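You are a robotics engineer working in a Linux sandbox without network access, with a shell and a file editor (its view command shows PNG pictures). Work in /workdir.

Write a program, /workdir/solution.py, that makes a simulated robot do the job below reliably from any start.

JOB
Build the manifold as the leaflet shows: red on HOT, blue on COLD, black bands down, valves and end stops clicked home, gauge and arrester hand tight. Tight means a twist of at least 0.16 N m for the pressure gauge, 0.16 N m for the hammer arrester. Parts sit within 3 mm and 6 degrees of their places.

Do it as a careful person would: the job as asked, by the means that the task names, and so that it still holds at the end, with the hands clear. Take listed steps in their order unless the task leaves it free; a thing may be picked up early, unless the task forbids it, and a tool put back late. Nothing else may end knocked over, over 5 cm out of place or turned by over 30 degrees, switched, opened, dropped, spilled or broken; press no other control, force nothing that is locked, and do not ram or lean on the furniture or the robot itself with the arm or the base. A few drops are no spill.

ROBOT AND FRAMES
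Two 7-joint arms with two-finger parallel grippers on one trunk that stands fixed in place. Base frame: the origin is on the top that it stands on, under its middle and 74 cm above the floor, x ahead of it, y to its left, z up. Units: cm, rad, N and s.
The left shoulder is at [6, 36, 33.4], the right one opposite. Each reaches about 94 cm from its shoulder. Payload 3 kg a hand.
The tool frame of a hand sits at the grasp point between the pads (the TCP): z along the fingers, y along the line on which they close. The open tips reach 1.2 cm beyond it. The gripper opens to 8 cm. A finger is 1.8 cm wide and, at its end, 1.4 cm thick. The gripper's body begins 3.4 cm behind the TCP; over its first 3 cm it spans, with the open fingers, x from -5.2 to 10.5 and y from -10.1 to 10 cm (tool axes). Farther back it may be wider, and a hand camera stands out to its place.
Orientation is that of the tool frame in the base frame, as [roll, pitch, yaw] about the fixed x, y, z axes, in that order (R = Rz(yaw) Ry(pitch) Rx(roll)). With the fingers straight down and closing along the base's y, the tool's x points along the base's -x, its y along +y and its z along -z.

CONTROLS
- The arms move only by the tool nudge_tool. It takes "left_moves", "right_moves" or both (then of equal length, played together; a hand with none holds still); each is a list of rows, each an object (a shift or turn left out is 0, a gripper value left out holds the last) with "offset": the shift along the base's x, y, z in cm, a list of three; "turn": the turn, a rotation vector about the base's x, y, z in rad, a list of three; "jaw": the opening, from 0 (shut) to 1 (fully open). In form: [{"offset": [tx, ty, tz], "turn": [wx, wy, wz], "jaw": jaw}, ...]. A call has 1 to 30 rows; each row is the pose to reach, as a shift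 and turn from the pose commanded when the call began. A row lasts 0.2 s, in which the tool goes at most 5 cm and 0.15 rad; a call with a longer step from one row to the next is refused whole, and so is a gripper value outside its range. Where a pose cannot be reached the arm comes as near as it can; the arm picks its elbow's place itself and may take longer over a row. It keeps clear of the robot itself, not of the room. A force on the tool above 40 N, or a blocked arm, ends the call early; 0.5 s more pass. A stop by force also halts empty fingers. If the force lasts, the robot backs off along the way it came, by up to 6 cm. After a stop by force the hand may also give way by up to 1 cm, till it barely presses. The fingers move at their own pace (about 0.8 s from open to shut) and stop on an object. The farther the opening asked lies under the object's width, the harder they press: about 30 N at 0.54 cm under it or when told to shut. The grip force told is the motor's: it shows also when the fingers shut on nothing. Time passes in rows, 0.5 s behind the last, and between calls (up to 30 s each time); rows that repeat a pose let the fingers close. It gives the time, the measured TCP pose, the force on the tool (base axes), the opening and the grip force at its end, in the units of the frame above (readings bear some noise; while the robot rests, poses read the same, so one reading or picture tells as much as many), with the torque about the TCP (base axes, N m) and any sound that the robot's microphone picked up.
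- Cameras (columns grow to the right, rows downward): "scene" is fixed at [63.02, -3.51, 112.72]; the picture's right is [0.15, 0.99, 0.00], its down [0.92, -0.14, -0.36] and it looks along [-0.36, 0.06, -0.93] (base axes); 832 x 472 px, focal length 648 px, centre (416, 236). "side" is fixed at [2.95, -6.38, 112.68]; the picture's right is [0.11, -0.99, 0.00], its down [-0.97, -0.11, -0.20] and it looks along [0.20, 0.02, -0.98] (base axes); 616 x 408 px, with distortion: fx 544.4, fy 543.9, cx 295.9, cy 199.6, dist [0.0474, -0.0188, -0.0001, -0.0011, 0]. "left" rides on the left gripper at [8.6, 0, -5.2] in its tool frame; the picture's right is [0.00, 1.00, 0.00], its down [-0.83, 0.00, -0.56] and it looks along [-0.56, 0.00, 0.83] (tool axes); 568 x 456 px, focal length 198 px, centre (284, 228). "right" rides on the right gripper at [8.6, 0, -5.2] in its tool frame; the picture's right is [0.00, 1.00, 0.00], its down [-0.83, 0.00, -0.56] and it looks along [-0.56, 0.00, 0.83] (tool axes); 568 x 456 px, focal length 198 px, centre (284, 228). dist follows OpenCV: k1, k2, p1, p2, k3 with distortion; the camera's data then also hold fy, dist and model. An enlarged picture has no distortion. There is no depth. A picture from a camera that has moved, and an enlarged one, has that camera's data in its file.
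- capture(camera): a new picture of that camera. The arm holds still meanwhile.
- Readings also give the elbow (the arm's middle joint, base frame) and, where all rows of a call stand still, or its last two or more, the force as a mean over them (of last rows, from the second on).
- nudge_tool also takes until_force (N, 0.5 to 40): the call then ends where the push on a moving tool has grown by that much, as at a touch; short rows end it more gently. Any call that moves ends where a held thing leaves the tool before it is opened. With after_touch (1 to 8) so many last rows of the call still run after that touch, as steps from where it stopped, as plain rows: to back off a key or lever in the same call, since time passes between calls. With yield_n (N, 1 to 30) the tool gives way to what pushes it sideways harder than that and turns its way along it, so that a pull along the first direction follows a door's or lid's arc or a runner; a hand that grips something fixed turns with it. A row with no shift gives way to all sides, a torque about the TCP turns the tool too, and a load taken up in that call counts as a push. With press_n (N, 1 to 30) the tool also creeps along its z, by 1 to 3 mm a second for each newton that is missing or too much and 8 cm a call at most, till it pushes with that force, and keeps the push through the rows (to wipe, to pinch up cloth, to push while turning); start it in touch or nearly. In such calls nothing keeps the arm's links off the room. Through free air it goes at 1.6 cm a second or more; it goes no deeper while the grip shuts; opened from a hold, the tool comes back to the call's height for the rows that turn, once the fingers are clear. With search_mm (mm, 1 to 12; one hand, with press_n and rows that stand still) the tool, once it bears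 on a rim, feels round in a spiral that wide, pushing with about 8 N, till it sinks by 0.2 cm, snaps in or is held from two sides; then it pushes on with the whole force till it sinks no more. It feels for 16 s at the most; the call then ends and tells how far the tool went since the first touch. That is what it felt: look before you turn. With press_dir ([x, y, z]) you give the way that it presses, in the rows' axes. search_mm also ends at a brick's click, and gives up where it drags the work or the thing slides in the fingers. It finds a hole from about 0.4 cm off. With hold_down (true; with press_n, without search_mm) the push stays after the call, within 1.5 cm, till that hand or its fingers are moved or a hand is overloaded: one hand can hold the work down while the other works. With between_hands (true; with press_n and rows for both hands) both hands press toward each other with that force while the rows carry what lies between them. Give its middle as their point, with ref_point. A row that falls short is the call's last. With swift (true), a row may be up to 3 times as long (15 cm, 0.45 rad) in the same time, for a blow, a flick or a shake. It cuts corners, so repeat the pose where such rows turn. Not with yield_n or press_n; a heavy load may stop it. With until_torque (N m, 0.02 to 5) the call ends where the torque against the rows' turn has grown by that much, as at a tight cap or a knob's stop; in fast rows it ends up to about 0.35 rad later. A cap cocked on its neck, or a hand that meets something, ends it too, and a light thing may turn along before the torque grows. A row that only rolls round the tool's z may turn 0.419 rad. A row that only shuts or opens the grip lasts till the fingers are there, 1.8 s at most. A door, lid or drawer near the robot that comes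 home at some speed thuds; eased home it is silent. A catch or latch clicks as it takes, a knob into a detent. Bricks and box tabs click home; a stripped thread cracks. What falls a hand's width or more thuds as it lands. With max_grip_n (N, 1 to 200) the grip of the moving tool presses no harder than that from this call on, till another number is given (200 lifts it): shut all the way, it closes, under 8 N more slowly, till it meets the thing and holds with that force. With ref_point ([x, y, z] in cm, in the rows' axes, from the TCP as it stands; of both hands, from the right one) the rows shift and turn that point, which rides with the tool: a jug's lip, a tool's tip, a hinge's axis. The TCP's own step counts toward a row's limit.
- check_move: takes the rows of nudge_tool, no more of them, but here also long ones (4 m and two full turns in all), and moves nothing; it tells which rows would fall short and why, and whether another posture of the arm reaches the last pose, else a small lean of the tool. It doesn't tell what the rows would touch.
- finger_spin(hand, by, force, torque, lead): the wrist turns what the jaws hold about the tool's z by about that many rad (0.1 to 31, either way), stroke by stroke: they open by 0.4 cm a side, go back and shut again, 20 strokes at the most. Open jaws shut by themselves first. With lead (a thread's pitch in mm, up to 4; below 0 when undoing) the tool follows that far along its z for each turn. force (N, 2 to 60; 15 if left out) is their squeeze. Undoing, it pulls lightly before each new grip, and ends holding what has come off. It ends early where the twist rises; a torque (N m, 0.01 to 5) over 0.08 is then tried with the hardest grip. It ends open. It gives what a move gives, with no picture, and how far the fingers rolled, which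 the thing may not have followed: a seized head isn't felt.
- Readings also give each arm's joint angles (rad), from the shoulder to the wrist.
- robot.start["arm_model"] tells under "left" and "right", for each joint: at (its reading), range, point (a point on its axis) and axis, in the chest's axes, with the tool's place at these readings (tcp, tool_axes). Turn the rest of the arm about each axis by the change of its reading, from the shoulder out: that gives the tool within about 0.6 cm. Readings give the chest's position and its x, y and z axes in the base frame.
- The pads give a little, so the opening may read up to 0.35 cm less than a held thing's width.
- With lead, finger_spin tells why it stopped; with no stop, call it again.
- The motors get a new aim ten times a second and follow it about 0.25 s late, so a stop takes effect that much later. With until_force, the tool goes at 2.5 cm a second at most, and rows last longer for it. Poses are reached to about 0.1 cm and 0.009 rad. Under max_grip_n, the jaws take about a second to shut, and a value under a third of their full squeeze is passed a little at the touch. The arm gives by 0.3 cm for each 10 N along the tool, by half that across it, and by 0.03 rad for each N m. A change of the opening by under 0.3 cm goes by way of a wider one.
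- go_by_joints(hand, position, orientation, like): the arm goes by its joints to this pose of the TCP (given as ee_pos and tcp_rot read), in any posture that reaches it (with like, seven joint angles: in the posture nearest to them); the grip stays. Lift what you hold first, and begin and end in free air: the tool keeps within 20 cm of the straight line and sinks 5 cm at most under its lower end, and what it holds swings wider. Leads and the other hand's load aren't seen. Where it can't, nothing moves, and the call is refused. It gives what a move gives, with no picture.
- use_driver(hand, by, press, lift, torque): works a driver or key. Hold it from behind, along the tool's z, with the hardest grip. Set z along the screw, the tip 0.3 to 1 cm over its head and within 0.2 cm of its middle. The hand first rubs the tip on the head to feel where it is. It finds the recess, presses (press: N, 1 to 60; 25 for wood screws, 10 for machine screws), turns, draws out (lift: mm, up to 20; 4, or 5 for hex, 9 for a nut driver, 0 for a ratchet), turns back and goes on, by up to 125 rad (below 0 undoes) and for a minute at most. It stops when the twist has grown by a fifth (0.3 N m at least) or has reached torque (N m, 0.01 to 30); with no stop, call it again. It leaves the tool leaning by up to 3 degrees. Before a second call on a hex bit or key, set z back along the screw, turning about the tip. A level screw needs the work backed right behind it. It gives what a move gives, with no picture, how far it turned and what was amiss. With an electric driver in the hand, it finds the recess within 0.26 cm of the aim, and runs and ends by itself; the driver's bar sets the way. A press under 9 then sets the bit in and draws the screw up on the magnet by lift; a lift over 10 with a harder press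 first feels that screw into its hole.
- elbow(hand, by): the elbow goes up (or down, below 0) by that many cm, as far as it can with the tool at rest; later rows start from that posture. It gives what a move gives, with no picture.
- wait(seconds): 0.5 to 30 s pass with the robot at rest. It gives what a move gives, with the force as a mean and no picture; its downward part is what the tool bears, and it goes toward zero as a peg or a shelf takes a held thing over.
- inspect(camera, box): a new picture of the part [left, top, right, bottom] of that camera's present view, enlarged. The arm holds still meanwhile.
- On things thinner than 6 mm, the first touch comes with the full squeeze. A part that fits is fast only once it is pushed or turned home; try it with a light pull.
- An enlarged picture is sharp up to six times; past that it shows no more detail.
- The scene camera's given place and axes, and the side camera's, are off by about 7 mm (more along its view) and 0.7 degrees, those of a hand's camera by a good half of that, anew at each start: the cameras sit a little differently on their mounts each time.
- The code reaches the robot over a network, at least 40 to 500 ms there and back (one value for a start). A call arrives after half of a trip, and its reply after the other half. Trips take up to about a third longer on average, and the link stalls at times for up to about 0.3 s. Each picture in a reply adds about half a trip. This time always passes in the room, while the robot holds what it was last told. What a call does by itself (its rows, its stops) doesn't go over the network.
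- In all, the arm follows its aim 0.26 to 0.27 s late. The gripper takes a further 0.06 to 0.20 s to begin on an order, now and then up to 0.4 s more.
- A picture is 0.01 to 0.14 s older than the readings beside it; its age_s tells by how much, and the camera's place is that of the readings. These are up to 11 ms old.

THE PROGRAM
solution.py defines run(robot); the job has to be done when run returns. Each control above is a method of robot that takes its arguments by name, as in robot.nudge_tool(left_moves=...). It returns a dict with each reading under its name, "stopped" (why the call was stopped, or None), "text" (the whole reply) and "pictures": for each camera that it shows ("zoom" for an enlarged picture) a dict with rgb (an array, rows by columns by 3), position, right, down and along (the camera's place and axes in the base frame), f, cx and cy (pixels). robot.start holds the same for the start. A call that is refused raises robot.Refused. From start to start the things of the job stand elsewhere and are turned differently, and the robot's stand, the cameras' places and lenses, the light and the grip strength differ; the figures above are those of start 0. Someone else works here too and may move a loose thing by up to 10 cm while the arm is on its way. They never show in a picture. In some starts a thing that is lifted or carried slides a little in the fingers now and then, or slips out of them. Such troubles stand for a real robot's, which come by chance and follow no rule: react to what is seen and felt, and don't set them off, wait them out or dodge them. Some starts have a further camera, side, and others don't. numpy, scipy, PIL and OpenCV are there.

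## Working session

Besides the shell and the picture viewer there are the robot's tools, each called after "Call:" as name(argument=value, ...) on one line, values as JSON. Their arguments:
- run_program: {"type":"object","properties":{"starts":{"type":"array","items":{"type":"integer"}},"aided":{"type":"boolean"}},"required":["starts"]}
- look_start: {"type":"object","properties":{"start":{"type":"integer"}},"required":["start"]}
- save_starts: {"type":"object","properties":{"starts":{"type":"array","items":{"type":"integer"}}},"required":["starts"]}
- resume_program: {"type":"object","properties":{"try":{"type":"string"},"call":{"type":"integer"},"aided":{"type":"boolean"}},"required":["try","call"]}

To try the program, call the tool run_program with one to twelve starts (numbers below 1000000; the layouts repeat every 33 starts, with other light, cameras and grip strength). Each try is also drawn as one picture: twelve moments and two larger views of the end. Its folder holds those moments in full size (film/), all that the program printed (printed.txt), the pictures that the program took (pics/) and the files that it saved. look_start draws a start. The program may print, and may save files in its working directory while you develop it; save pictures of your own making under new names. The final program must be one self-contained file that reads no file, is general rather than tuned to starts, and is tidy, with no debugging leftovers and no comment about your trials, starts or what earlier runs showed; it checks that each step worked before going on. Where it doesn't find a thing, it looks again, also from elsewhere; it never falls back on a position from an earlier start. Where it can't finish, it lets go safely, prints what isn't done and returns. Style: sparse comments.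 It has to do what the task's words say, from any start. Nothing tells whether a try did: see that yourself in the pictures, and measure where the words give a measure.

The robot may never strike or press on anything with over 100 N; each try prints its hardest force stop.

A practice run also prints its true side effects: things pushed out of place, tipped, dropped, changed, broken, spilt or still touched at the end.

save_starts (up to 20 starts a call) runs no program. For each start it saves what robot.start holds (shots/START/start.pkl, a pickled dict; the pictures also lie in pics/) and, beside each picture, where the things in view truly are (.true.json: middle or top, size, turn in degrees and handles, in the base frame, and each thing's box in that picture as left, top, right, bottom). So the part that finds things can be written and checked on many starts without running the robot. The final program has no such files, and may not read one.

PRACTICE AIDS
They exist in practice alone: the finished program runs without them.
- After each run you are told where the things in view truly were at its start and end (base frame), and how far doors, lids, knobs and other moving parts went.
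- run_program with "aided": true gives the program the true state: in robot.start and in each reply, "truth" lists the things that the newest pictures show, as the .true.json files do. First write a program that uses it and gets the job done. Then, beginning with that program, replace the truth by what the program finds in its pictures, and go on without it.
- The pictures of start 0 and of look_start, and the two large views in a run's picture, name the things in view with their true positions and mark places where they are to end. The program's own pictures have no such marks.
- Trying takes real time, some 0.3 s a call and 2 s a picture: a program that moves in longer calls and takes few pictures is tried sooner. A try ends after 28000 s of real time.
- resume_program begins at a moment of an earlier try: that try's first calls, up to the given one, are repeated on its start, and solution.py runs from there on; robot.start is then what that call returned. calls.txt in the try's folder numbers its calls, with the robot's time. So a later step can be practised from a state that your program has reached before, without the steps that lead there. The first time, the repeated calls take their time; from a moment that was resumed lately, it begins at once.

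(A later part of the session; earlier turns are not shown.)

```bash
cd /workdir; sed -n 420,570p src/g_*.py; cat src/f_*.py
```

```text
    def tighten(self):
        """Twists on in small steps; tells whether the part then holds against a steady twist."""
        arm, twists = self.arm, [0.0, 0.0]
        arm.move(R=turn(UP * max(-1.8 - arm.posture(arm.p, arm.R)[1], 0)) @ arm.R)
        arm.jaws(0)
        while len(twists) < 30 and min(twists[-2:]) < TWIST:
            arm.move(R=turn(-UP * np.interp(twists[-1], [0.17, TWIST], [0.025, 0.006])) @ arm.R, rest=2)
            twists.append(abs(arm.moment[2]))
        arm.jaws(arm.width + SPARE)
        return min(twists[-2:]) >= TWIST

    def grip_in_seat(self, seat):
        """Takes hold of a part that is in its seat but not yet right, sets it straight and gets it caught, or else lifts it out."""
        arm, part, aim = self.arm, seat.part, seat.goal if seat.fast else seat.aim()
        grip, bench = GRIPS[part.shape], self.seat_bench(seat)
        if part.shape is not VALVE:
            part.R = frame(part.R[:, 2], aim.R[:, 0])
        R = tool(*every(YAWS, 0.0 if part.shape in THREADED else LEANS[5:12]))
        now = R if part.shape in THREADED else part.R @ aim.R.T @ R
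        p = np.tile(part.at(grip.height + 0.2 * (part.shape is VALVE)), (len(R), 1))
        cost = sum(sweep_costs(arm, bench, p, axes, [grip.width + SPARE]) for axes in (R, now)) + 3 * np.abs(R[:, 2, 0])
        for k in np.argsort(cost)[:60:3]:
            if np.isfinite(cost[k]) and self.can_reach(p[k], now[k], -STANDOFF * now[k, :, 2]):
                break
        else:
            self.use(self.arms[arm is self.arms[0]])
            raise Setback(f"the {arm.name} hand cannot get at the {seat.name}")
        self.take_hold(Grasp(cost[k], arm, part, p[k], now[k], grip.width + SPARE))
        arm.zero, arm.heard = np.zeros(3), ""
        arm.move(*aim.shifted(UP * seat.gap(part)).tool_for(arm.held), pace=0.1, rest=2, until_force=10)
        if part.shape in THREADED and arm.is_caught() or self.catch(seat):
            return True
        seat.part, seat.fast = None, False
        arm.move(arm.p + UP * (HOME[part.shape][1] + 1), pace=0.3)
        return False

    # -------- the leaflet

    def persist(self, action, seat):
        """Repeats the action as long as it asks for another go or meets with a setback, which is cleared up first."""
        for _ in range(14):
            try:
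                if self.arm.held:
                    self.set_down(seat)
                if self.doubt is not None:
                    self.look_again(seat)
                if not action(seat):
                    return
            except Setback as setback:
                print(f"{seat.name}: {setback}")
                self.doubt = setback.place
        raise Stuck(f"too much went wrong with the {seat.name}")

    def fit(self, seat):
        if seat.below and not seat.below.fast:
            self.persist(self.fit, seat.below)
            self.inspect([seat.below])
        elif seat.part:
            self.make_fast(seat, self.grip_in_seat(seat))
        elif grasp := self.choose([part for part in self.loose if seat.takes(part)], seat):
            self.pick(grasp)
            self.make_fast(seat, self.insert(seat))
        elif seat.surveys < 3:
            seat.surveys += 1
            self.tried.clear()
            self.inspect([seat])
            self.survey()
        else:
            raise Stuck(f"no {seat.goal.shape.name} is in sight and in reach")
        return not seat.fast

    def make_fast(self, seat, caught):
        """Finishes with a part that is caught in its seat; any other is put down for a new try."""
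        if not caught:
            self.set_down(seat)
            self.inspect([seat.below] if seat.below else [other for other in self.seats if other.part or other is seat])
        elif seat.goal.shape in THREADED:
            self.screw_home(seat)
            if not seat.fast:
                self.inspect([seat])
        else:
            seat.part, seat.fast = seat.aim(), True
            self.let_go()

    def bring_out(self, seat):
        """Moves into the open, while there is still room, an end stop that the finished columns would shut in."""
        columns = [other.goal for step in self.steps[:-1] for other in step]
        seatings, stops = self.seatings(seat), [part for part in self.loose if seat.takes(part)]
        for part in stops:
            later = self.bench([other for other in self.loose if other is part or other not in stops], columns)
            cost = min((grasp.cost for grasp in islice(self.options([part], seatings, {part: later}), 1)), default=99)
            grasp = self.choose([part], seat) if cost > 12 else None
            if grasp and grasp.cost < cost - 3:
                self.pick(grasp)
                return True
        return False

    def build(self):
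        self.survey(self.find_jig())
        if self.missing():
            self.survey()
        with suppress(Stuck):
            self.persist(self.bring_out, self.steps[-1][0])
        for step in self.steps:
            todo = step
            for limit in (0.8, 0.9, 1.0, np.inf, np.inf):
                for seat in todo:
                    self.persist(self.fit, seat)
                self.persist(lambda _: self.inspect(step), step[0])
                todo = [seat for seat in step if not seat.fast or seat.error() > limit]
                if not todo:
                    break
            else:
                raise Stuck(f"the {todo[0].name} does not stay in its place")

    def finish(self):
        """Puts down whatever is still held and takes the hands away."""
        for _ in range(3):
            try:
                if self.arm.held:
                    self.set_down(self.steps[-1][0])
                elif self.doubt is not None:
                    self.let_go()
                for arm in self.arms:
                    self.park(arm)
                return
            except Setback as setback:
                print(setback)
                self.doubt = None
                if self.arm.held:
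                    self.arm.move(self.arm.p * [1, 1, 0], pace=0.5, until_force=3)
                self.let_go()


def grounded(part):
    """The part, put on the table, the mat or the woodwork if it stands that close to one."""
    lowest = min(part.p[2], part.top[2])
    gap = min((level - lowest for level in (0, MAT_TOP, 2.8)), key=abs)
    return part.shifted(UP * gap) if part.standing and abs(gap) < 0.45 else part


def run(robot):
    job = Job(robot)
    for stage in (job.build, job.finish):
        try:
            stage()
        except (Setback, Stuck, robot.Refused) as trouble:
            print(f"Stopped: {trouble}")
    undone = [seat.name for seat in job.seats if not seat.fast or seat.error() > 1] if job.steps else ["the whole manifold"]
    print(f"Not done: {', '.join(undone)}" if undone else "The manifold is built.")
# ---------------------------------------------------------------- choosing grasps


@dataclass(frozen=True)
class Grip:
    """How a shape is held: the tool's height on it, the stretch fit for the pads, its width there,
    the tilt that it rights itself from, and the height of a shoulder that the pads must stay over."""
    height: float
    stretch: tuple
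    width: float
    tilt: float = 0.0
    shoulder: float = -9.0


GRIPS = {GAUGE: Grip(4.3, (3.1, 5.3), 4.95), ARRESTER: Grip(7.5, (2.6, 9.2), 2.75), VALVE: Grip(5.4, (4.2, 5.75), 2.36, 0.08, 4.15),
         RISER: Grip(5.9, (0.1, 7.7), 1.25), STOP: Grip(1.75, (0.3, 2.3), 2.25, 0.33)}
YAWS, LEANS = np.arange(72) * np.pi / 36, np.arange(-7, 8) * 0.15
DIRECT, STAND_UP, SHIFT = range(3)
SPARE, FIRM = 1.3, 0.5


@dataclass(eq=False)
class Grasp:
    cost: float
    arm: Arm
    part: Part
    p: np.ndarray
    R: np.ndarray
    opening: float


def sweep_costs(arm, bench, p, R, widths):
    """Infinite where the hand cannot go in along its fingers to these poses, and dearer where it is a close thing."""
    cost, points = arm.strain(p, R), hand_points(*widths)
    for back in (0, 0.7, 1.5, 3, 5, STANDOFF, 12):
        free = np.isfinite(cost)
        there = (p - back * R[:, :, 2])[free], R[free]
        cost[free] += np.where(np.minimum(bench.room(points, *there), arm.wrist_room(bench, *there)) > 0.12, 0, np.inf)
    free = np.isfinite(cost)
    margin = arm.margin(points, p[free], R[free])
    cost[free] += 1.5 * ramp(-bench.room(points, p[free], R[free], wide=True), -0.6, 1.0)
    cost[free] += np.where(margin > -0.4, 8 * ramp(-margin, -0.3, 0.4), np.inf)
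    return cost


def viewpoints(arm, target, bench, eyes, count):
    """Tool poses that look down on the target, each from as new a side as can be; eyes gathers the camera's places."""
    x, y, z, yaw, lean = every(np.arange(-16, 17, 4), np.arange(-16, 17, 4), [24, 28], YAWS[::4], [0, 0.45])
    p, R = target * [1, 1, 0] + np.stack([x, y, z], -1), tool(yaw, lean)
    eye = p + R @ LENS_PLACE
    sight = np.einsum("ni,nij->nj", unit(target - eye), R @ LENS_AXES)
    cost = 4 * arm.strain(p, R) + 9 * ramp(-p[:, 0], -20, -10) + 8 * np.hypot(sight[:, 0], sight[:, 1] + 0.3) + 0.1 * np.linalg.norm(target - eye, axis=1)
    points, order = hand_points(8.0)[::3], np.argsort(cost)[:500]
    p, R, eye, cost = p[order], R[order], eye[order], cost[order]
    cost[(np.minimum(bench.room(points, p, R, wide=True), arm.margin(points, p, R)) < 2) | (arm.wrist_room(bench, p, R) < 2)] = np.inf
    for _ in range(count):
        crowding = sum(np.exp(-((eye - other) ** 2).sum(1) / 200) for other in eyes)
        k = np.argmin(cost + 5 * crowding + 0.15 * np.linalg.norm(rotvec(R @ arm.R.T), axis=1))
        if np.isfinite(cost[k]):
            eyes.append(eye[k])
            yield p[k], R[k]


def upright_lean(axis):
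    """The tool's lean at which a part with this axis (in the tool's frame) stands upright."""
    return np.arctan2(axis[..., 0], -axis[..., 2])


def seat_costs(arm, goal, bench):
    """What it costs to put a part in its place, by the tool's lean and its yaw from the goal's x axis."""
    lean, yaw = every(LEANS, YAWS)
    grip, R = GRIPS[goal.shape], tool(yaw + bearing(goal.R[:, 0]), lean)
    cost = sweep_costs(arm, bench, np.tile(goal.at(grip.height), (len(R), 1)), R, [grip.width + SPARE])
    cost += np.where(lean > 0, 2, 5) * np.abs(lean) + 4 * (goal.shape in THREADED) * (lean != 0)
    return with_leeway(cost.reshape(len(LEANS), -1), goal.shape)


def with_leeway(cost, shape):
    """The cost by yaw, with room to either side, and for a thread room to turn it clockwise."""
    return np.max([np.roll(cost, k, -1) for k in range(-1, 7 if shape in THREADED else 2)], 0)


def pad_contact(grip, foot, axis):
    """How long a stretch of the part lies between the pads, from its foot and axis in the tool's frame."""
    ends = (np.array([[-0.8, -0.7], [0.8, 1.1]]) - foot[..., None, ::2]) / (axis[..., None, ::2] + 1e-9)
    return np.minimum(ends.max(-2).min(-1), grip.stretch[1]) - np.maximum(ends.min(-2).max(-1), grip.stretch[0])


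def hand_choices(arm, part, plain):
    """Yaws and leans of the tool, shifts of the part from the middle of the pads, and heights on it that are worth a try."""
    axis, out = part.R[:, 2], (part.p - arm.shoulder) * [1, 1, 0]
    height = GRIPS[part.shape].height
    if abs(axis[2]) < 0.9:
        leans = np.arange(-12, 22) / 20
        if plain:
            return every(bearing(axis) + [0, np.pi], leans, [0, -0.3, -0.6], 0, [0, 0.35], height)
        heights = [height, height - 1.5, height - 3] if part.shape in (RISER, ARRESTER) else height
        return every(bearing(axis) + np.add.outer([0, np.pi], [0, -0.2, 0.2]), leans, np.arange(-3, 3) / 4, [0, -0.6, 0.6, -1.2, 1.2, -2.2, 2.2],
                     [0, 0.35, 0.7, 1.0], heights)
    if axis[2] < 0:
        height = 3.9 if part.shape is GAUGE else 0.8
    if plain:
        return every(YAWS, LEANS[4:], 0, 0, [0, 0.35], height)
    if np.linalg.norm(out) < 14:
        return every(bearing(out) + np.arange(-7, 8) / 8, np.arange(17, 27) / 25, np.arange(-4, 3) / 4, np.arange(-4, 5) * 0.55, np.arange(6) / 4, height)
    return every(YAWS, LEANS[4:], [0, -0.5, 0.5], [0, -1.2, 1.2, -2.2, 2.2], [0, 0.35, 0.7], height)


def grasps(arm, part, bench, seating, plain=True, worst=SHIFT):
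    """The arm's grasps of a part, roughly the cheapest first."""
    grip, axis = GRIPS[part.shape], part.R[:, 2]
    if not np.isfinite(arm.strain(part.p + UP * 10, tool(YAWS[::6]))).any() and arm.side * part.p[1] < 0:
        return
    yaw, lean, x, y, z, height = hand_choices(arm, part, plain)
    R, centre = tool(yaw, lean), np.stack([x, y, z], -1)
    held_axis = axis @ R
    if axis[2] > -0.9:
        height = np.maximum(height, grip.shoulder + 1.2 * np.abs(held_axis[:, 2]) + 0.9 * np.abs(held_axis[:, 0]))
    height = height[:, None]
    p = part.p + axis * height - np.einsum("nij,nj->ni", R, centre)
    opening = grip.width + SPARE + 2 * np.abs(y)
    contact = pad_contact(grip, centre - held_axis * height, held_axis)
    low, high, r = part.shape.stack[:, :3].T
    rear = (z[:, None] + held_axis[:, 2:] * (np.r_[low, high] - height) - np.sqrt(1.0001 - held_axis[:, 2:] ** 2) * np.r_[r, r]).min(1)

    upright = upright_lean(held_axis)
    row = np.rint((upright + 0.045 * np.sign(upright) - LEANS[0]) / 0.15).astype(int)
    handle = bearing(np.einsum("nij,nj->ni", tool(0 * yaw, upright), part.R[:, 0] @ R))
    padded = np.pad(seating, ((1, 1), (0, 0)), constant_values=np.inf)
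    row, column = (row + 1).clip(0, len(padded) - 1), np.rint(-handle / YAWS[1]).astype(int) % len(YAWS)
    seat_cost = padded[row, column] if part.shape is VALVE else padded.min(1)[row]

    standing = upright - np.clip(upright, -grip.tilt, grip.tilt)
    corners = np.array([[0.9, 1.2], [-0.9, 1.2], [10.8, -3.4], [-5.3, -3.4]])
    depth = (np.cos(standing)[:, None] * corners[:, 1] - np.sin(standing)[:, None] * corners[:, 0]).max(1)
    stands = (np.abs(standing) < 1.0) & ((p - part.p) @ axis > depth + 0.2)
    kind = np.where(np.isfinite(seat_cost) & (contact > FIRM + 0.25), DIRECT, np.where(stands, STAND_UP, SHIFT))
    cost = np.where(kind == DIRECT, seat_cost, 8 * kind + 2 * np.abs(standing)) + np.abs(lean)
    cost += 3 * np.abs(y) + np.abs(x) + 1.5 * z + 4 * ramp(-contact, -1.4, -0.3) + 15 * np.abs(held_axis[:, 1])

    order = np.flatnonzero((kind <= worst) & (contact > 0.35) & (rear > -3.2) & (opening <= 8.1) & np.isfinite(arm.strain(p, R)))
    corners = np.concatenate(hand_boxes(grip.width))
    order = order[(bench.room(corners, p[order], R[order]) > 0.12) & (arm.margin(corners, p[order], R[order]) > -0.4)]
    order = order[np.argsort(cost[order] + arm.strain(p[order], R[order]) + 8 * ramp(-arm.margin(corners, p[order], R[order]), -0.3, 0.4))]
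    for start in range(0, len(order), 300):
        batch = order[start:start + 300]
        for wide in np.unique(opening[batch]):
            some = batch[opening[batch] == wide]
            cost[some] += sweep_costs(arm, bench, p[some], R[some], np.arange(wide, grip.width - 0.1, -SPARE))
        for k in batch[np.argsort(cost[batch])]:
            if np.isfinite(cost[k]):
                yield Grasp(cost[k], arm, part, p[k], R[k], opening[k])


def resting_places(arm, bench, board):
    """Tool poses that set the held part down in the open, upright if it can be, and how the part then rests."""
    held, grip = arm.held, GRIPS[arm.held.shape]
    openness = sum(ndi.distance_transform_edt(np.isclose(bench.bare, level), bench.CELL) for level in (0, MAT_TOP))
    to_things = ndi.distance_transform_edt(bench.bare < 2, bench.CELL)
    spots = board.at(plane(TABLE[0] + [4, 8, 0], TABLE[-1] - 3, 2.0, 0.0).reshape(-1, 3))
    spots = spots[(np.linalg.norm((spots - arm.shoulder)[:, :2], axis=1) > 17) & (bench.height(openness, spots) > held.shape.radius + 0.8)]
    spots[:, 2] = bench.height(bench.bare, spots)
    standing = upright_lean(held.R[:, 2])
    for goal in (0.0, np.copysign(np.pi / 2, standing)):
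        slack = max(grip.tilt, 0.3 * bool(goal))
        leans = np.unique([standing - goal - np.clip(standing - goal, -s, s) for s in np.linspace(0, slack, 4)])
        leans = leans[np.abs(leans) < 1.1]
        if not len(leans):
            continue
        k, yaw, lean = every(np.arange(len(spots)), YAWS[::3], leans)
        R, octant = tool(yaw, lean) @ swing(held.R[:, 2], unit(held.R[:, 2] * [1, 0, 1])), yaw // (np.pi / 4)
        p = spots[k] - R @ (held.middle if goal else held.p)
        p[:, 2] = spots[k, 2] - (R[:len(leans), 2] @ np.concatenate(held.hulls()).T).min(1)[np.arange(len(k)) % len(leans)]
        covered = spots[k] + np.linspace(-0.5, 0.5, 5)[:, None, None] * heading(yaw) * held.shape.length * bool(goal)
        edge = bench.height(openness, covered).min(0)
        cost = (3 * np.abs(standing - goal - lean) + 0.02 * np.linalg.norm(p - arm.p, axis=1) - spots[k, 2]
                - 0.3 * np.minimum(bench.height(to_things, spots[k]), 10) - 0.3 * np.minimum(edge, 5))
        order = np.flatnonzero((edge > held.shape.radius + 0.8) & np.isfinite(arm.strain(p, R)))
        order = order[bench.room(np.concatenate(hand_boxes(grip.width)), p[order], R[order]) > 0.12]
        order = order[np.argsort(cost[order] + arm.strain(p[order], R[order]))]
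        order = order[np.sort(np.unique(8 * k[order] + octant[order], return_index=True)[1])]
        for batch in np.array_split(order, len(order) // 50 + 1):
            cost[batch] += sweep_costs(arm, bench, p[batch], R[batch], [grip.width, grip.width + SPARE])
            batch = batch[np.argsort(cost[batch])]
            for n in batch[np.sort(np.unique(octant[batch], return_index=True)[1])]:
                if np.isfinite(cost[n]):
                    part = held.carried(p[n], R[n])
                    axis = unit(part.R[:, 2] * [1, 1, 0]) if goal else UP
                    foot = spots[k[n]] + (UP * held.shape.radius - axis * held.shape.length / 2) * bool(goal)
                    yield p[n], R[n], replace(part, p=foot, R=swing(part.R[:, 2], axis) @ part.R)
```

```bash
cd /workdir; cat src/e_*.py; cat src/a_*.py; cat dev/hook.py
```

```text
# ---------------------------------------------------------------- the arms


FOOT = [3.3, 4.3, 6, 9, 13, 25], [8.7, 9.7, 10.3, 9.7, 8.3, 8.0]
TRUNK = [radius * heading(np.arange(16) * np.pi / 8) + [-1.5, 0, height] for radius, height in ((3, 120), (7, 12))]
STANDOFF = 8.0
WRIST = np.array([[r * np.cos(a), y, r * np.sin(a)] for y, r in zip(range(-12, 13, 3), [4, 5] + [5.6] * 5 + [5, 4]) for a in np.arange(12) * np.pi / 6])


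class Setback(Exception):
    """Something went wrong that a new look at that place and a new try may mend."""

    def __init__(self, what, place=None):
        super().__init__(what)
        self.place = place


class Stuck(Exception):
    """The job cannot be finished."""


class Arm:
    def __init__(self, robot, name):
        self.robot, self.name, self.camera = robot, name, Camera()
        self.shoulder = np.add(robot.start["chest position"], robot.start["arm_model"][name]["point"][1])
        self.side, self.neighbour = np.sign(self.shoulder[1]), self.shoulder * [1, -1, 1]
        self.rest = self.shoulder + [39, 14 * self.side, 11]
        self.held, self.heard, self.zero = None, "", np.zeros(3)
        self.read(robot.start)

    def read(self, reply):
        self.p = np.array(reply[f"{self.name}_ee_pos"], float)
        self.R = Rot.from_euler("xyz", reply[f"{self.name}_tcp_rot"]).as_matrix()
        self.force = np.array(reply.get(f"{self.name}_mean force", reply[f"{self.name}_contact_force"]), float)
        self.moment = np.array(reply[f"{self.name}_moment"], float)
        self.width, self.stopped = reply[f"{self.name}_width"], str(reply.get("stopped") or "")
        self.joints = np.array(reply[f"{self.name}_joint angles"])
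        self.heard += str(reply.get("heard", ""))

    def rows(self, poses):
        rows, last = [], np.zeros(3)
        for p, R in poses:
            short = rotvec(R @ self.R.T)
            last = min(short, short - 2 * np.pi * unit(short), key=lambda way: np.linalg.norm(way - last))
            rows.append({"offset": (p - self.p).tolist(), "turn": last.tolist()})
        return rows

    def move(self, p=None, R=None, pace=4.0, rest=0, opening=None, **options):
        """One straight leg, reckoned from the measured pose; tells whether it ran to its end."""
        p, R = self.p if p is None else p, self.R if R is None else R
        shift, roll = p - self.p, rotvec(R @ self.R.T)
        count = int(max(np.linalg.norm(shift) / pace, np.linalg.norm(roll) / 0.14)) + 1
        if count + rest > 30:
            return (self.move(self.p + shift / 2, turn(roll / 2) @ self.R, pace, 0, opening, **options)
                    and self.move(p, R, pace, rest, opening, **options))
        shares = np.minimum(np.arange(1, count + rest + 1) / count, 1)
        rows = self.rows((self.p + share * shift, turn(share * roll) @ self.R) for share in shares)
        if opening is not None:
            rows = [dict(row, jaw=float(np.clip(opening / 8, 0, 1))) for row in rows]
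        self.read(self.robot.nudge_tool(**{f"{self.name}_moves": rows}, **options))
        if self.held and (self.width < GRIPS[self.held.shape].width - 0.6 or "left the tool" in self.stopped):
            lost, self.held = self.load, None
            raise Setback(f"the {lost.shape.name} slipped out of the fingers", lost.middle)
        return not self.stopped

    def home_in(self, p, R, tolerance=0.04):
        for _ in range(6):
            self.move(p, R, pace=1.0, rest=2)
            there = np.linalg.norm(self.p - p) < tolerance and np.linalg.norm(rotvec(R @ self.R.T)) < tolerance / 5
            if there or np.linalg.norm(self.force) > 6:
                break

    def lower(self, p, R, above, below):
        """Goes down with care, squares up that far above the pose and goes on to below it; tells whether it met nothing."""
        self.zero = self.force
        if self.move(p + UP * above, R, pace=0.5, until_force=3):
            self.home_in(p + UP * above, R)
            self.zero = self.force
            self.move(p - UP * below, R, pace=0.15, rest=2, until_force=3)
        return not self.stopped

    def press(self, force, p=None, R=None, rest=4, **options):
        self.move(p, R, rest=rest, press_n=force, press_dir=[0, 0, -1], **options)

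    def unload(self):
        for _ in range(8):
            push = self.force - self.zero
            if np.linalg.norm(push) < 1.2:
                break
            self.move(self.p + np.clip(push * [0.015, 0.015, 0.025], -0.4, 0.4), rest=2)

    def is_caught(self, travel=0.34):
        """Whether the held part withstands a light pull within that much travel."""
        self.unload()
        rise = 0.0
        while rise < travel - 0.01 and (self.zero - self.force)[2] < 5:
            self.move(self.p + UP * 0.17, rest=2)
            rise += 0.17
        pull = (self.zero - self.force)[2]
        self.move(self.p - UP * rise, rest=2)
        return pull >= 5

    def jaws(self, opening):
        self.move(opening=opening, rest=2)

    @property
    def load(self):
        """The held part, in the base frame."""
        return self.held.carried(self.p, self.R)

    @property
    def contortion(self):
        return max(abs(self.joints[2]), abs(self.joints[4]) / 2)

    def unwind(self):
        """Back to the elbow-up posture, with the tool where it is."""
        like = [-self.side * bearing(self.p - self.shoulder), 0, 0, 2.1, 0, 1.1, 0]
        try:
            self.read(self.robot.go_by_joints(hand=self.name, position=self.p.tolist(), orientation=Rot.from_matrix(self.R).as_euler("xyz").tolist(), like=like))
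        except self.robot.Refused as refusal:
            print(f"The {self.name} arm keeps its posture: {refusal}")

    def can_follow(self, poses):
        return f"{self.name} hand would fall short" not in self.robot.check_move(**{f"{self.name}_moves": self.rows(poses)})

    def look(self, point=None, half=None):
        """A picture from the hand; with a point, enlarged to that far around it."""
        eye, axes = self.camera.place(self.p, self.R)
        if point is None:
            picture = self.robot.capture(camera=self.name)["pictures"][self.name]
        else:
            whole = self.robot.start["pictures"][self.name]
            size, local = np.array(whole["rgb"].shape[1::-1]), (point - eye) @ axes
            span = size / size[1] * np.clip(1.15 * half * whole["f"] / local[2], size[1] / 12, size[1] / 2 - 1)
            centre = np.clip(size / 2 + whole["f"] * local[:2] / local[2], span, size - span)
            corners = np.r_[centre - span, centre + span].astype(int).tolist()
            picture = self.robot.inspect(camera=self.name, box=corners)["pictures"]["zoom"]
        return View(self.camera, self.p, self.R, self.width, picture)

    def wrist(self, p, R):
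        """Where the wrist joint lies, and the way from it to the hand's axis."""
        along = R[..., 2]
        out = unit((p - 20.7 * along - self.shoulder) * [1, 1, 0])
        out = unit(out - (out * along).sum(-1, keepdims=True) * along)
        return p - 20.7 * along - 8.8 * out, out

    def posture(self, p, R):
        """The wrist's distance from the shoulder, the hand's roll from the middle of its range, and the arm's bearing."""
        centre, out = self.wrist(p, R)
        roll = np.arctan2(-(out * R[..., 1]).sum(-1), -(out * R[..., 0]).sum(-1))
        return np.linalg.norm(centre - self.shoulder, axis=-1), wrap(roll + self.side * np.pi / 4), bearing(centre - self.shoulder)

    def wrist_room(self, bench, p, R):
        centre, out = self.wrist(p, R)
        return bench.room(WRIST, centre, frame(R[:, :, 2], out), wide=True)

    def margin(self, points, p, R):
        """For each tool pose, how far points that ride with the tool stay from the zones kept free round the arms' feet."""
        offset = p - np.where(p[:, 1:2] * self.side > 0, self.shoulder, self.neighbour) * [1, 1, 0]
        margins, near = np.full(len(p), 9.0), np.linalg.norm(offset[:, :2], axis=1) < 28
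        x, y, z = np.moveaxis(ride(points, offset[near], R[near]), -1, 0)
        margins[near] = (np.hypot(x, y) - np.interp(z, *FOOT)).min(1)
        return margins

    def strain(self, p, R):
        """Zero in an easy posture, infinite out of reach."""
        distance, roll, towards = self.posture(p, R)
        centre, out = self.wrist(p, R)
        dip = (np.arccos(np.minimum((distance ** 2 + 475) / (78.6 * distance), 1)) + 0.21
               - np.arcsin((centre[..., 2] - self.shoulder[2]) / distance))
        bend = np.cos(dip) * (heading(towards) * out).sum(-1) - np.sin(dip) * out[..., 2]
        nearest = np.minimum(distance, np.linalg.norm(centre - STANDOFF * R[..., 2] - self.shoulder, axis=-1) + 0.5)
        apart = np.minimum(*(np.linalg.norm((p - back * R[..., 2] - self.neighbour)[..., :2], axis=-1) for back in (20.7, 20.7 + STANDOFF)))
        limits = [(np.abs(roll), 2.1, 2.7), (-nearest, -25.5, -22), (distance, 62, 71), (-self.side * p[..., 1], 0, 24), (-bend, 0.1, 0.5),
                  (-apart, -29, -21.5)]
        return 0.1 * np.abs(roll) + sum(np.where(value < most, 2 * ramp(value, easy, most), np.inf) for value, easy, most in limits)

    def outside(self, p, R, radius):
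        """The point, pushed away from the arm's own foot till it is that far off and the elbow is not shut."""
        steps = p + np.outer(np.arange(0, 30, 0.5), unit((p - self.shoulder) * [1, 1, 0]))
        return steps[np.argmax((np.linalg.norm((steps - self.shoulder)[:, :2], axis=1) >= radius) & (self.posture(steps, R)[0] > 22.3))]

    def route(self, p, R, bench):
        """Legs up, across as low as is safe, and down; the wrist rolls the way that it can."""
        ends = (self.p, self.R), (p, R)
        (_, roll0, bearing0), (_, roll1, bearing1) = (self.posture(*end) for end in ends)
        yaw, expected = bearing(self.R[:, 1]) - np.pi / 2, roll1 - roll0 + wrap(bearing1 - bearing0)
        half_turn = (expected + wrap(bearing(R[:, 1]) - bearing(self.R[:, 1]) - expected)) / 2
        halfway = tool(yaw + half_turn, np.arcsin((self.R[2, 0] + R[2, 0]) / 2))
        points = np.concatenate([hand_points(self.width), *self.held.hulls()]) if self.held else hand_points(0.0, 4.0, 8.0)
        for height in np.arange(8.0, 44.0, 2.0):
            up, over = ((self.outside(np.r_[q[:2], max(q[2], height)], Q, 17), Q) for q, Q in ends)
            nearest = min(np.linalg.norm((q - self.shoulder)[:2]) for q, _ in (up, over))
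            middle = self.outside((up[0] + over[0]) / 2, halfway, min(nearest + 8, 30))
            legs = [up, (middle, halfway), over]
            passed = [(a + t * (b - a), turn(t * rotvec(B @ A.T)) @ A) for (a, A), (b, B) in zip(legs, legs[1:]) for t in np.linspace(0, 1, 20)]
            passed = [np.array(poses) for poses in zip(*passed)]
            if min(bench.room(points, *passed, wide=True).min(), self.wrist_room(bench, *passed).min()) > 1.5 and self.margin(points, *passed).min() > 0.3:
                break
        if abs(half_turn) < 0.7 and np.linalg.norm(middle - (up[0] + over[0]) / 2) < 1:
            del legs[1]
        return legs + [(p, R)]

    def follow(self, legs, opening=None):
        for p, R in legs:
            last = p is legs[-1][0]
            if last or np.linalg.norm(p - self.p) > 0.6 or np.linalg.norm(rotvec(R @ self.R.T)) > 0.03:
                if not self.move(p, R, rest=2 * last, opening=opening if last else None):
                    raise Setback(f"the {self.name} arm was stopped on its way: {self.stopped}", self.p)
        if np.linalg.norm(p - self.p) > 1.0 or np.linalg.norm(rotvec(R @ self.R.T)) > 0.08:
            raise Setback(f"the {self.name} arm fell short")


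@cache
def hand_skin():
    """Points over the gripper with its fingers shut, and the side on which each moves as they open."""
    rows = []
    for k, corners in enumerate(hand_boxes(0.0)):
        low, high = corners.min(0), corners.max(0)
        step = 0.7 if k < 4 else 1.5 if k < 7 else 2.5
        grid = np.array(every(*(np.linspace(a, b, int((b - a) / step) + 2) for a, b in zip(low, high)))).T
        grid = grid[(np.isclose(grid, low) | np.isclose(grid, high)).any(1)]
        rows.append(np.c_[grid, np.full(len(grid), np.sign(high[1] + low[1]) * (k < 4))])
    return np.concatenate(rows)


def hand_points(*widths):
    skin = hand_skin()
    return np.concatenate([skin[skin[:, 3] == 0, :3]] + [(skin[:, :3] + np.outer(skin[:, 3], [0, w / 2, 0]))[skin[:, 3] != 0] for w in widths])


def ride(points, p, R):
    return np.float32(points) @ np.float32(R).transpose(0, 2, 1) + np.float32(p)[:, None]


class Bench:
    """How high things stand over each place of the table."""
    LOW, CELL, SIZE = np.array([-20, -76]), 0.25, (480, 608)

    def __init__(self, hulls):
        self.bare = np.zeros(self.SIZE, np.float32)
        for hull in sorted(hulls, key=lambda hull: hull[:, 2].max()):
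            corners = np.rint(((hull[:, :2] - self.LOW) / self.CELL - 0.5) * 8)[:, ::-1]
            cv2.fillConvexPoly(self.bare, cv2.convexHull(corners.astype(np.int32)), float(hull[:, 2].max()), shift=3)
        self.tight, self.wide = self.grown(0.3), self.grown(1.3)

    def grown(self, margin):
        return cv2.dilate(self.bare, np.uint8(ring(0, margin + 0.06, self.CELL) > 0))

    def height(self, image, points):
        cells = ((points[..., :2] - np.float32(self.LOW)) / self.CELL).astype(int)
        return image[cells[..., 0].clip(0, image.shape[0] - 1), cells[..., 1].clip(0, image.shape[1] - 1)]

    def room(self, points, p, R, wide=False):
        """For each tool pose, the least gap under points that ride with the tool."""
        world = ride(points, p, R)
        return (world[..., 2] - self.height(self.wide if wide else self.tight, world)).min(1)


"""Builds the push-fit sink manifold with two arms, guided by the hand cameras. Units: cm, rad, N."""
from contextlib import suppress
from dataclasses import dataclass, replace
from functools import cache, cached_property
from heapq import merge
from itertools import islice, product

import cv2
import numpy as np
from scipy import ndimage as ndi
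from scipy.optimize import least_squares
from scipy.spatial.transform import Rotation as Rot

UP = np.array([0.0, 0.0, 1.0])


def unit(v):
    v = np.asarray(v, float)
    return v / (np.linalg.norm(v, axis=-1, keepdims=True) + 1e-12)


def turn(vector):
    return Rot.from_rotvec(vector).as_matrix()


def rotvec(matrix):
    return Rot.from_matrix(matrix).as_rotvec()


def wrap(angle):
    return (angle + np.pi) % (2 * np.pi) - np.pi


def heading(angle):
    return np.stack([np.cos(angle), np.sin(angle), np.zeros_like(angle, float)], -1)


def bearing(v):
    return np.arctan2(v[..., 1], v[..., 0])


def frame(z, x):
    """Axes with the given z, and x as near the given one as it can be."""
    z = unit(z)
    y = unit(np.cross(z, x))
    return np.stack([np.cross(y, z), y, z], -1)


def swing(a, b):
    """The shortest turn from one direction to another."""
    return turn(unit(np.cross(a, b)) * np.arctan2(np.linalg.norm(np.cross(a, b)), a @ b))


def every(*values):
    """All combinations, as one array for each argument."""
    return [axis.ravel() for axis in np.meshgrid(*values, indexing="ij")]


def box(low, high, grow=0.0):
    return np.array(list(product(*zip(np.subtract(low, grow), np.add(high, grow)))))


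def tool(yaw, lean=0.0):
    """Fingers down, the camera looking towards yaw; a positive lean lifts the camera."""
    return turn(np.multiply.outer(yaw, UP)) @ np.diag([-1.0, 1.0, -1.0]) @ turn(np.multiply.outer(lean, [0, 1, 0]))




# ---- dev hooks
import time as _t, pickle as _pk, traceback as _tb
np.set_printoptions(precision=2, suppress=True, linewidth=200)
_S = dict(clock=0, t0=_t.time(), views=[], job=None, n=0)
def _f(v): return ','.join('%.2f' % x for x in np.ravel(v))
def _yl(R): return 'y%.2f l%.2f' % (wrap(bearing(R[:, 1]) - np.pi / 2), np.arcsin(R[2, 0]))
import builtins as _b
def log(*a):
    with open('log.txt', 'a') as f: _b.print('[%d %.0f]' % (_S['n'], _S['clock']), *a, file=f)
def print(*a): log('PRINT', *a); _b.print(*[str(x)[:200] if 'Traceback' not in str(x) else x for x in a])
def _wrap(cls, name, before=None, after=None):
    f = getattr(cls, name)
    def g(self, *a, **k):
        if before: before(self, *a, **k)
        r = f(self, *a, **k)
        if after: after(self, r, *a, **k)
        return r
    setattr(cls, name, g)
def _read(self, r, reply):
    _S['clock'] = reply['clock']
    if self.stopped and 'as was asked' not in self.stopped and 'force on the tool changed' not in self.stopped: log('  stopped:', self.stopped[:150])
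    if reply.get('heard') and reply['heard'] != 'snap': log('  heard', reply['heard'])
    for k in reply:
        if 'short' in k or 'reach' in k: log('  ', k[:20], str(reply[k])[:160], _f(self.joints), _f(self.p), _yl(self.R), 'roll %.2f' % self.posture(self.p, self.R)[1])
_wrap(Arm, 'read', after=_read)
_wrap(Arm, 'follow', after=lambda s, r, legs, opening=None: (abs(s.joints[2]) > .8 or abs(s.joints[4]) > 1.5 ) and log('  joints', s.name, _f(s.joints), _f(s.p), _yl(s.R), 'roll %.2f' % s.posture(s.p, s.R)[1]))
_wrap(Arm, 'can_follow', after=lambda s, r, poses: r or log('  cannot follow', s.name, _f(poses[-1][0]), _yl(poses[-1][1]), 'roll %.2f' % s.posture(*poses[-1])[1], _S['why'], _f(s.joints)))
def _look(self, v, point=None, half=None):
    _S['views'].append(dict(hand=self.name, p=v.p, R=v.R, width=self.width, jpg=cv2.imencode('.jpg', v.rgb, [1, 97])[1], f=v.f, cx=v.centre[0], cy=v.centre[1], n=_S['n'], point=point, half=half, notes=[]))
    v.k = len(_S['views']) - 1
_wrap(Arm, 'look', after=_look)
def _pp(p): return (p.shape.name, p.p, p.R, p.colour, p.match)
def _d(p): return '%s%s(%s%s m%.2f)' % ({None: '', RED: 'r', BLUE: 'b'}[p.colour], p.shape.name[:3], _f(p.p), '' if p.R[2, 2] > .9995 else ' ax ' + _f(p.R[:, 2]), p.match)
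def _search(self, r, views, centre, radius):
    log('search', _f(centre), radius, 'views', views[0].k if views else None, len(views), [sum(p.shape is s for p in self.loose) for s in SHAPES],
        *[_d(p) for p in self.loose if np.linalg.norm((p.middle - centre)[:2]) < radius and (radius < 30 or p.match < .55 or not p.upright)], 'missing', [s.name for s in self.missing()])
_wrap(Job, 'search', after=_search)
_wrap(Job, 'find_jig', after=lambda s, r: log('board', _f(s.board.p), '%.4f' % s.board.yaw, *[_f(a.camera.error * [1, 1, 1, 100, 100, 100]) for a in s.arms]))
_wrap(Job, 'take_hold', before=lambda s, g: log('GRASP', g.arm.name, _d(g.part), _yl(g.R), 'cost %.1f open %.1f' % (g.cost, g.opening)),
      after=lambda s, r, g: log('  held', _d(s.arm.held), 'w', s.arm.width))
def _confirm(self, r, part, views):
    _S['views'][views[-1].k]['notes'].append(('confirm', _pp(r)))
    if _S.get('v', 1) > 1 or r.match < .6 or np.linalg.norm(r.middle - part.middle) > .2: log('  confirm v%d' % views[-1].k, _f(r.middle - part.middle), 'm%.2f' % r.match)
_wrap(Job, 'confirm', after=_confirm)
def _ch(self, r):
    a = self.arm; _S['views'][-1]['notes'].append(('hold', _pp(a.held.carried(a.p, a.R)), _pp(_S['h'].carried(a.p, a.R))))
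    log('  hold v%d' % (len(_S['views']) - 1), r, 'd', _f(a.held.p - _S['h'].p), _f(np.degrees(rotvec(a.held.R @ _S['h'].R.T))), 'm%.2f' % a.held.match, _yl(a.R))
_wrap(Job, 'check_hold', before=lambda s: _S.update(h=s.arm.held), after=_ch)
def _foot(s, seat): return _f(s.arm.held.carried(s.arm.p, s.arm.R).p - seat.goal.p)
_wrap(Job, 'insert', after=lambda s, r, seat: log('  insert', seat.name, r, _foot(s, seat)))
_wrap(Arm, 'lower', after=lambda s, r, *a: r or log('  touch', _f(s.load.p), 'F', _f(s.force - s.zero)))
_wrap(Arm, 'is_caught', before=lambda s, *a: _S.update(z=_f(s.load.p) + ' F ' + _f(s.force - s.zero)), after=lambda s, r, *a: log('  caught', r, _S['z'], _f(_S['F'][-2])))
_wrap(Arm, 'unload', before=lambda s: _S.update(u=_f(s.force - s.zero)))
_S['F'] = []
_wrap(Job, 'set_down', before=lambda s, seat: log('set_down'), after=lambda s, r, seat: log('  put', _d(s.loose[-1]), _yl(s.arm.R)))
_wrap(Job, 'press_home', after=lambda s, r, seat: (r and 'snap' in s.arm.heard) or log('  press_home', r, _S['u'], _foot(s, seat)))
_wrap(Job, 'tighten', after=lambda s, r: log('  tight', r, _f(s.arm.p), _f(_S['M'][-12:])))
_S['M'] = []
_wrap(Arm, 'move', before=lambda s, *a, **k: 'search_mm' in k and log('  SEARCH', _f(s.load.p), _f(s.force)), after=lambda s, r, *a, **k: (_S['M'].append(s.moment[2]), _S['F'].append(s.force - s.zero)))
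def _insp(self, r, seats):
    for s in seats:
        if s.part: _S['views'][-1]['notes'].append(('seat', _pp(s.part)))
        log('inspect v%d' % (len(_S['views']) - 1), s.name, s.fast, s.part and ('d ' + _f(s.part.middle - s.goal.middle) + ' r ' + _f(np.degrees(rotvec(s.part.R @ s.goal.R.T))) + ' m%.2f' % s.part.match),
            *['| T %s y%d t%d' % (_f(np.array(t['centre']) - s.goal.middle - .5 * s.goal.R[:, 0] * (s.goal.shape is VALVE)), t['yaw'], t['tilt']) for t in _S.get('truth', []) if 'centre' in t and np.linalg.norm(t['centre'] - s.goal.middle) < 1.5])
_wrap(Job, 'inspect', after=_insp)
_wrap(Job, 'track', before=lambda s, *a: _S.update(g=s.seats[3].goal), after=lambda s, r, *a: np.linalg.norm(s.seats[3].goal.p - _S['g'].p) > .04 and log('  track', _f(s.seats[3].goal.p - _S['g'].p), '%.4f' % (bearing(-s.seats[3].goal.R[:, 0]) - s.board.yaw)))
_wrap(Arm, 'unwind', before=lambda s: log('  unwind', s.name, _f(s.joints)), after=lambda s, r: log('   ->', _f(s.joints)))
_wrap(Job, 'bring_out', before=lambda s, seat: _S.setdefault('first', [_pp(p) for p in s.loose]))
_wrap(Job, '__init__', after=lambda s, r, robot: _S.update(job=s))
class _Count:
    def __init__(s, r): s.r = r; s.start = r.start; s.Refused = r.Refused
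    def __getattr__(s, k):
        def g(**kw):
            _S['n'] += 1
            o = getattr(s.r, k)(**kw)
            if o.get('truth'): _S['truth'] = o['truth']
            if k == 'check_move': _S['why'] = [str(v)[:110] for k, v in o.items() if 'short' in k]
            return o
        return g
_run = run
def run(robot):
    try: _run(_Count(robot))
    except Exception: print(_tb.format_exc())
    j = _S['job']
    _pk.dump(dict(views=_S['views'], cams={a.name: (a.camera.error, a.camera.wood) for a in j.arms}, board=j.board and (j.board.p, j.board.yaw), fixed=j.fixed, loose=[_pp(p) for p in j.loose], first=_S.get('first')), open('views.pkl', 'wb'))
    log('end')
```

```bash
cd /workdir; ls runs | tail -15; cut -c1-220 runs/037_start8/log.txt | head -110
```

```text
035_start18
036_start2
036_start4
037_start10
037_start13
037_start14
037_start17
037_start18
037_start19
037_start20
037_start21
037_start6
037_start7
037_start8
037_start9
[42 64] board 37.50,-1.49,0.00 0.0006 -0.19,-0.42,-0.20,0.38,-0.28,-0.25 -0.01,0.02,-0.61,0.41,0.37,-0.27
[80 114]   unwind right 0.36,-0.56,-0.56,2.24,-0.29,1.40,-0.08
[81 116]    -> -0.36,-0.46,0.02,2.25,0.01,1.35,-0.36
[93 130]   joints left -0.02,-0.92,0.97,2.86,0.34,1.18,-1.30 27.49,19.41,24.01 y-1.74 l0.45 roll -0.11
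[99 134] search 37.50,-1.49,0.00 60 views 0 23 [1, 1, 6, 6, 6] missing []
[101 157] GRASP left gau(43.29,25.78,0.90 m0.85) y-0.87 l0.00 cost 0.1 open 6.2
[103 160]   joints left -0.72,-0.11,1.03,2.77,0.25,0.43,-0.79 43.21,25.89,13.19 y-0.87 l-0.01 roll 0.17
[111 171]   held gau(-0.10,-0.00,4.29 ax 0.01,-0.00,-1.00 m0.92) w 4.91
[116 176]   joints left -0.27,-0.37,1.13,2.83,0.64,0.57,-0.98 32.62,12.82,14.55 y-1.25 l0.01 roll 0.25
[118 176]   hold v26 True d -0.03,0.00,0.06 0.02,0.64,-0.00 m0.95 y-1.25 l0.01
[126 188]   touch 32.68,12.78,7.57 F 2.21,-0.90,-3.10
[139 205]   caught True 32.67,12.77,7.56 F -0.95,1.17,2.34 0.59,-1.49,-6.27
[139 205]   insert gauge on COLD True -0.11,-0.03,0.49
[147 389]   stopped: the twist at the wrist rose to the torque asked for
[160 405]   tight True 32.55,12.88,11.26 0.01,0.16,0.16,0.13,0.20,0.17,0.21,0.20,0.22,0.24,0.27,-0.02
[164 411] GRASP left arr(46.97,36.52,0.90 m0.88) y-0.79 l0.00 cost 0.1 open 4.0
[167 415]   confirm v27 0.30,-0.24,0.00 m0.85
[171 421]   confirm v28 0.24,-0.17,0.01 m0.81
[173 424]   held arr(0.13,0.00,7.45 ax -0.01,-0.00,-1.00 m0.81) w 2.71
[179 430]   track -0.07,0.16,-0.00 0.0060
[180 430]   hold v30 True d 0.04,0.02,-0.29 -0.01,0.53,0.00 m0.80 y-1.17 l-0.01
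[188 441]   touch 42.19,12.92,8.05 F 0.98,-0.73,1.98
[189 443]   SEARCH 42.17,12.91,8.02 1.17,-1.68,1.99
[190 447]   stopped: stopped in row 11 (left hand): it sank and bears again, or is held from two sides; the commanded pose is now the measured one
[199 459]   caught True 42.00,13.04,7.58 F -0.78,0.02,2.38 1.59,-0.37,-8.21
[199 459]   insert arrester on HOT True -0.14,0.08,0.48
[204 602]   stopped: the twist at the wrist rose to the torque asked for
[215 616]   tight True 41.97,13.16,14.09 -0.01,-0.03,-0.02,0.16,0.21,0.23,0.18,0.22,0.21,0.26,0.26,0.02
[229 629]   track -0.06,0.20,-0.00 0.0131
[229 629] inspect v33 gauge on COLD True d 0.02,0.01,0.01 r 0.41,-0.57,-0.00 m0.97
[229 629] inspect v33 arrester on HOT True d 0.23,0.04,-0.01 r 0.58,-4.01,0.00 m0.79
[231 632] GRASP left rval(36.49,24.99,0.90 m0.78) y-1.13 l0.15 cost 0.8 open 3.7
[241 646]   held rval(-0.93,0.00,5.40 ax 0.16,0.00,-0.99 m0.87) w 2.38
[247 653]   track -0.42,0.56,0.00 0.0735
[248 653]   hold v37 True d 0.00,0.02,0.05 -0.07,0.23,0.30 m0.91 y-1.08 l0.16
[256 664]   touch 41.26,6.39,9.87 F -0.62,0.93,1.18
[257 666]   SEARCH 41.18,6.45,9.86 -0.10,-0.09,1.18
[261 685]   track 0.81,-0.03,0.00 0.0701
[262 685]   hold v39 True d -0.08,0.00,0.01 0.93,-1.23,-5.68 m0.95 y-1.01 l0.15
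[268 694]   touch 42.07,6.34,9.85 F -0.07,0.07,1.61
[269 696]   SEARCH 42.02,6.31,9.84 -0.21,0.32,1.19
[270 701]   stopped: stopped in row 11 (left hand): it sank and bears again, or is held from two sides; the commanded pose is now the measured one
[285 719]   insert valve 1 on HOT True 0.10,-0.60,-0.04
[288 722] GRASP left rval(34.18,39.68,0.90 m0.79) y0.87 l0.30 cost 1.7 open 3.7
[298 739]   held rval(-1.71,0.00,5.32 ax 0.30,-0.00,-0.95 m0.97) w 2.36
[306 750]   hold v43 True d -0.02,0.01,0.06 0.01,-0.33,0.00 m0.90 y-2.67 l0.30
[309 755]   touch 42.62,-0.63,9.86 F 0.58,0.08,0.53
[310 757]   SEARCH 42.67,-0.69,9.85 -0.56,0.30,1.56
[311 770]   stopped: stopped in row 11 (left hand): it sank and bears again, or is held from two sides; the commanded pose is now the measured one
[325 787]   insert valve 2 on HOT True -0.44,-0.57,0.09
[328 790] GRASP left rval(29.01,38.97,0.90 m0.80) y-0.61 l0.60 cost 2.6 open 3.7
[338 807]   held rval(-3.17,0.00,4.62 ax 0.56,-0.00,-0.83 m0.87) w 2.35
[344 815]   track -0.34,-0.52,0.00 0.0175
[345 815]   hold v47 True d -0.22,0.01,0.43 1.44,0.99,-2.19 m0.69 y-0.58 l0.59
[370 848]   insert valve 3 on HOT True 0.00,-0.04,-0.36
[386 867] inspect v50 valve 1 on HOT True d -0.01,-0.02,-0.05 r 0.23,-0.05,6.34 m0.79 | T -0.09,-0.07,0.03 y-83 t0
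[386 867] inspect v50 valve 2 on HOT True d 0.02,0.01,0.07 r -0.77,0.21,11.33 m0.79 | T 0.01,-0.07,0.13 y-78 t1
[386 867] inspect v50 valve 3 on HOT True d -0.01,0.02,-0.03 r 0.21,-0.04,0.94 m0.81 | T 0.01,0.03,0.03 y-88 t0
[387 867] GRASP left rval(42.09,5.87,7.63 m0.79) y-0.76 l0.00 cost 0.1 open 3.7
[396 882]   held rval(-0.02,-0.00,5.65 ax -0.00,0.00,-1.00 m0.85) w 2.34
[398 884]   press_home True -1.97,-1.80,1.94 0.00,0.02,-0.04
[401 887] GRASP left rval(42.20,-1.15,7.75 m0.79) y-1.46 l-0.01 cost 0.2 open 3.7
[410 900]   held rval(0.01,-0.00,5.64 ax 0.00,0.00,-1.00 m0.93) w 2.36
[413 904]   press_home True 1.74,-0.71,1.97 0.01,0.04,0.05
[429 921] inspect v57 valve 1 on HOT True d 0.01,-0.01,-0.02 r -0.11,0.25,-0.66 m0.78 | T -0.00,0.03,0.03 y-89 t0
[429 921] inspect v57 valve 2 on HOT True d 0.01,0.01,0.11 r -0.23,0.14,8.84 m0.81 | T 0.00,-0.07,0.13 y-79 t0
[429 921] inspect v57 valve 3 on HOT True d -0.01,0.02,0.03 r -0.27,-0.21,1.87 m0.80 | T 0.00,0.03,0.03 y-88 t0
[430 921] GRASP left rval(42.20,-1.13,7.79 m0.81) y-1.50 l-0.00 cost 0.2 open 3.7
[440 936]   held rval(-0.05,-0.00,5.57 ax -0.00,0.00,-1.00 m0.92) w 2.38
[442 939]   press_home True -1.37,-0.96,-0.13 -0.01,0.09,0.11
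[458 959] inspect v62 valve 1 on HOT True d 0.02,0.00,-0.06 r 0.04,0.67,0.79 m0.79 | T 0.05,0.01,0.03 y-89 t0
[458 959] inspect v62 valve 2 on HOT True d 0.02,0.01,0.03 r -0.41,0.69,8.83 m0.83 | T 0.04,-0.09,0.13 y-81 t1
[458 959] inspect v62 valve 3 on HOT True d 0.00,-0.00,-0.05 r 0.11,0.34,1.17 m0.81 | T 0.03,0.01,0.03 y-88 t0
[459 959] GRASP left rval(42.15,-1.12,7.71 m0.83) y-1.50 l-0.01 cost 0.2 open 3.7
[468 972]   held rval(-0.03,-0.00,5.58 ax 0.00,-0.00,-1.00 m0.93) w 2.38
[470 976]   press_home True -2.42,0.90,1.15 0.01,0.00,0.06
[476 985]   joints left -0.32,0.23,1.09,2.18,-0.27,0.88,-2.55 46.16,-1.13,23.96 y2.79 l-0.00 roll -1.96
[481 994]   joints left -0.06,-0.07,0.92,2.38,0.08,0.81,1.15 38.04,-1.12,24.07 y0.35 l0.00 roll 1.99
[486 1002]   joints left -0.17,0.09,0.93,2.14,-0.09,0.96,-2.68 46.19,-1.05,28.02 y2.79 l-0.01 roll -1.96
[487 1002]   track 0.05,-0.01,0.00 0.0176
[487 1002] inspect v67 valve 1 on HOT True d 0.01,0.00,-0.04 r 0.19,0.38,0.67 m0.85 | T 0.01,0.03,0.03 y-89 t0
[487 1002] inspect v67 valve 2 on HOT True d 0.02,-0.01,0.06 r -0.11,0.53,8.70 m0.84 | T -0.00,-0.07,0.13 y-81 t0
[487 1002] inspect v67 valve 3 on HOT True d -0.01,0.01,-0.02 r -0.06,0.03,0.10 m0.84 | T -0.02,0.03,0.03 y-88 t0
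[489 1006] GRASP left bval(38.09,33.18,0.90 m0.77) y-0.70 l0.15 cost 0.5 open 3.7
[492 1013]   joints left -0.74,-0.32,0.98,2.85,0.33,0.63,-0.78 39.03,32.38,14.19 y-0.70 l0.14 roll 0.24
[499 1022]   held bval(-0.84,-0.00,5.45 ax 0.15,-0.00,-0.99 m0.91) w 2.37
[504 1030]   joints left -0.39,-0.37,1.33,2.63,0.38,0.75,-1.10 32.54,5.72,17.35 y-1.71 l0.15 roll -0.02
[506 1030]   hold v71 True d 0.01,0.02,0.02 -0.02,0.08,-0.00 m0.96 y-1.71 l0.15
[531 1063]   insert valve 1 on COLD True -0.01,-0.09,0.07
[536 1072]   unwind left -0.93,-0.53,0.47,2.24,0.24,1.38,-0.56
[537 1074]    -> -0.36,-0.46,0.02,2.25,0.01,1.35,-0.35
[538 1074] GRASP left bval(28.99,24.94,0.90 m0.67) y-0.96 l0.45 cost 1.9 open 3.7
[548 1089]   held bval(-2.37,-0.00,5.05 ax 0.44,0.00,-0.90 m0.83) w 2.37
[555 1096]   hold v75 True d -0.05,0.02,0.23 -0.31,0.69,0.50 m0.81 y-0.92 l0.45
[576 1123]   insert valve 2 on COLD True 0.05,-0.07,-0.14
[579 1126] GRASP left bval(28.99,31.97,0.90 m0.66) y-0.96 l0.60 cost 2.6 open 3.7
[589 1142]   held bval(-3.18,0.00,4.71 ax 0.56,-0.00,-0.83 m0.85) w 2.38
[596 1150]   hold v79 True d -0.00,0.02,0.05 -0.26,0.02,0.28 m0.86 y-0.96 l0.59
[623 1186]   insert valve 3 on COLD True 0.01,0.02,-0.04
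[632 1195]   joints left 0.01,-0.38,1.02,2.54,0.43,0.85,0.70 28.60,-1.29,24.15 y-0.00 l-0.00 roll 1.81
[636 1198]   joints left 0.05,-0.45,0.95,2.48,0.44,0.98,0.69 28.62,-1.37,28.05 y0.00 l0.00 roll 1.82
[637 1198] inspect v82 valve 1 on COLD True d -0.00,-0.02,0.09 r 1.00,-0.02,-0.11 m0.76 | T -0.01,-0.01,0.13 y-89 t1
[637 1198] inspect v82 valve 2 on COLD True d 0.01,-0.03,0.02 r -0.02,-0.08,-0.69 m0.74 | T -0.02,-0.01,0.03 y-90 t1
[637 1198] inspect v82 valve 3 on COLD True d -0.00,0.02,0.00 r 0.08,0.11,0.49 m0.78 | T -0.02,-0.01,0.03 y-90 t1
[641 1207] GRASP right rris(42.50,-20.52,0.90 m0.92) y1.22 l0.00 cost 0.8 open 2.5
[651 1222]   held rris(-0.01,0.00,5.90 ax 0.00,-0.00,-1.00 m0.98) w 1.19
[657 1228]   hold v85 True d 0.03,0.02,0.03 -0.06,0.63,0.00 m0.95 y1.65 l0.00
[676 1254]   press_home True -1.00,0.76,8.47 -0.02,-0.03,-0.01
[676 1254]   insert riser 1 on HOT True -0.02,-0.03,-0.01
[679 1257] GRASP right rris(50.01,-34.51,0.90 m0.89) y0.79 l0.00 cost 0.0 open 2.5
```

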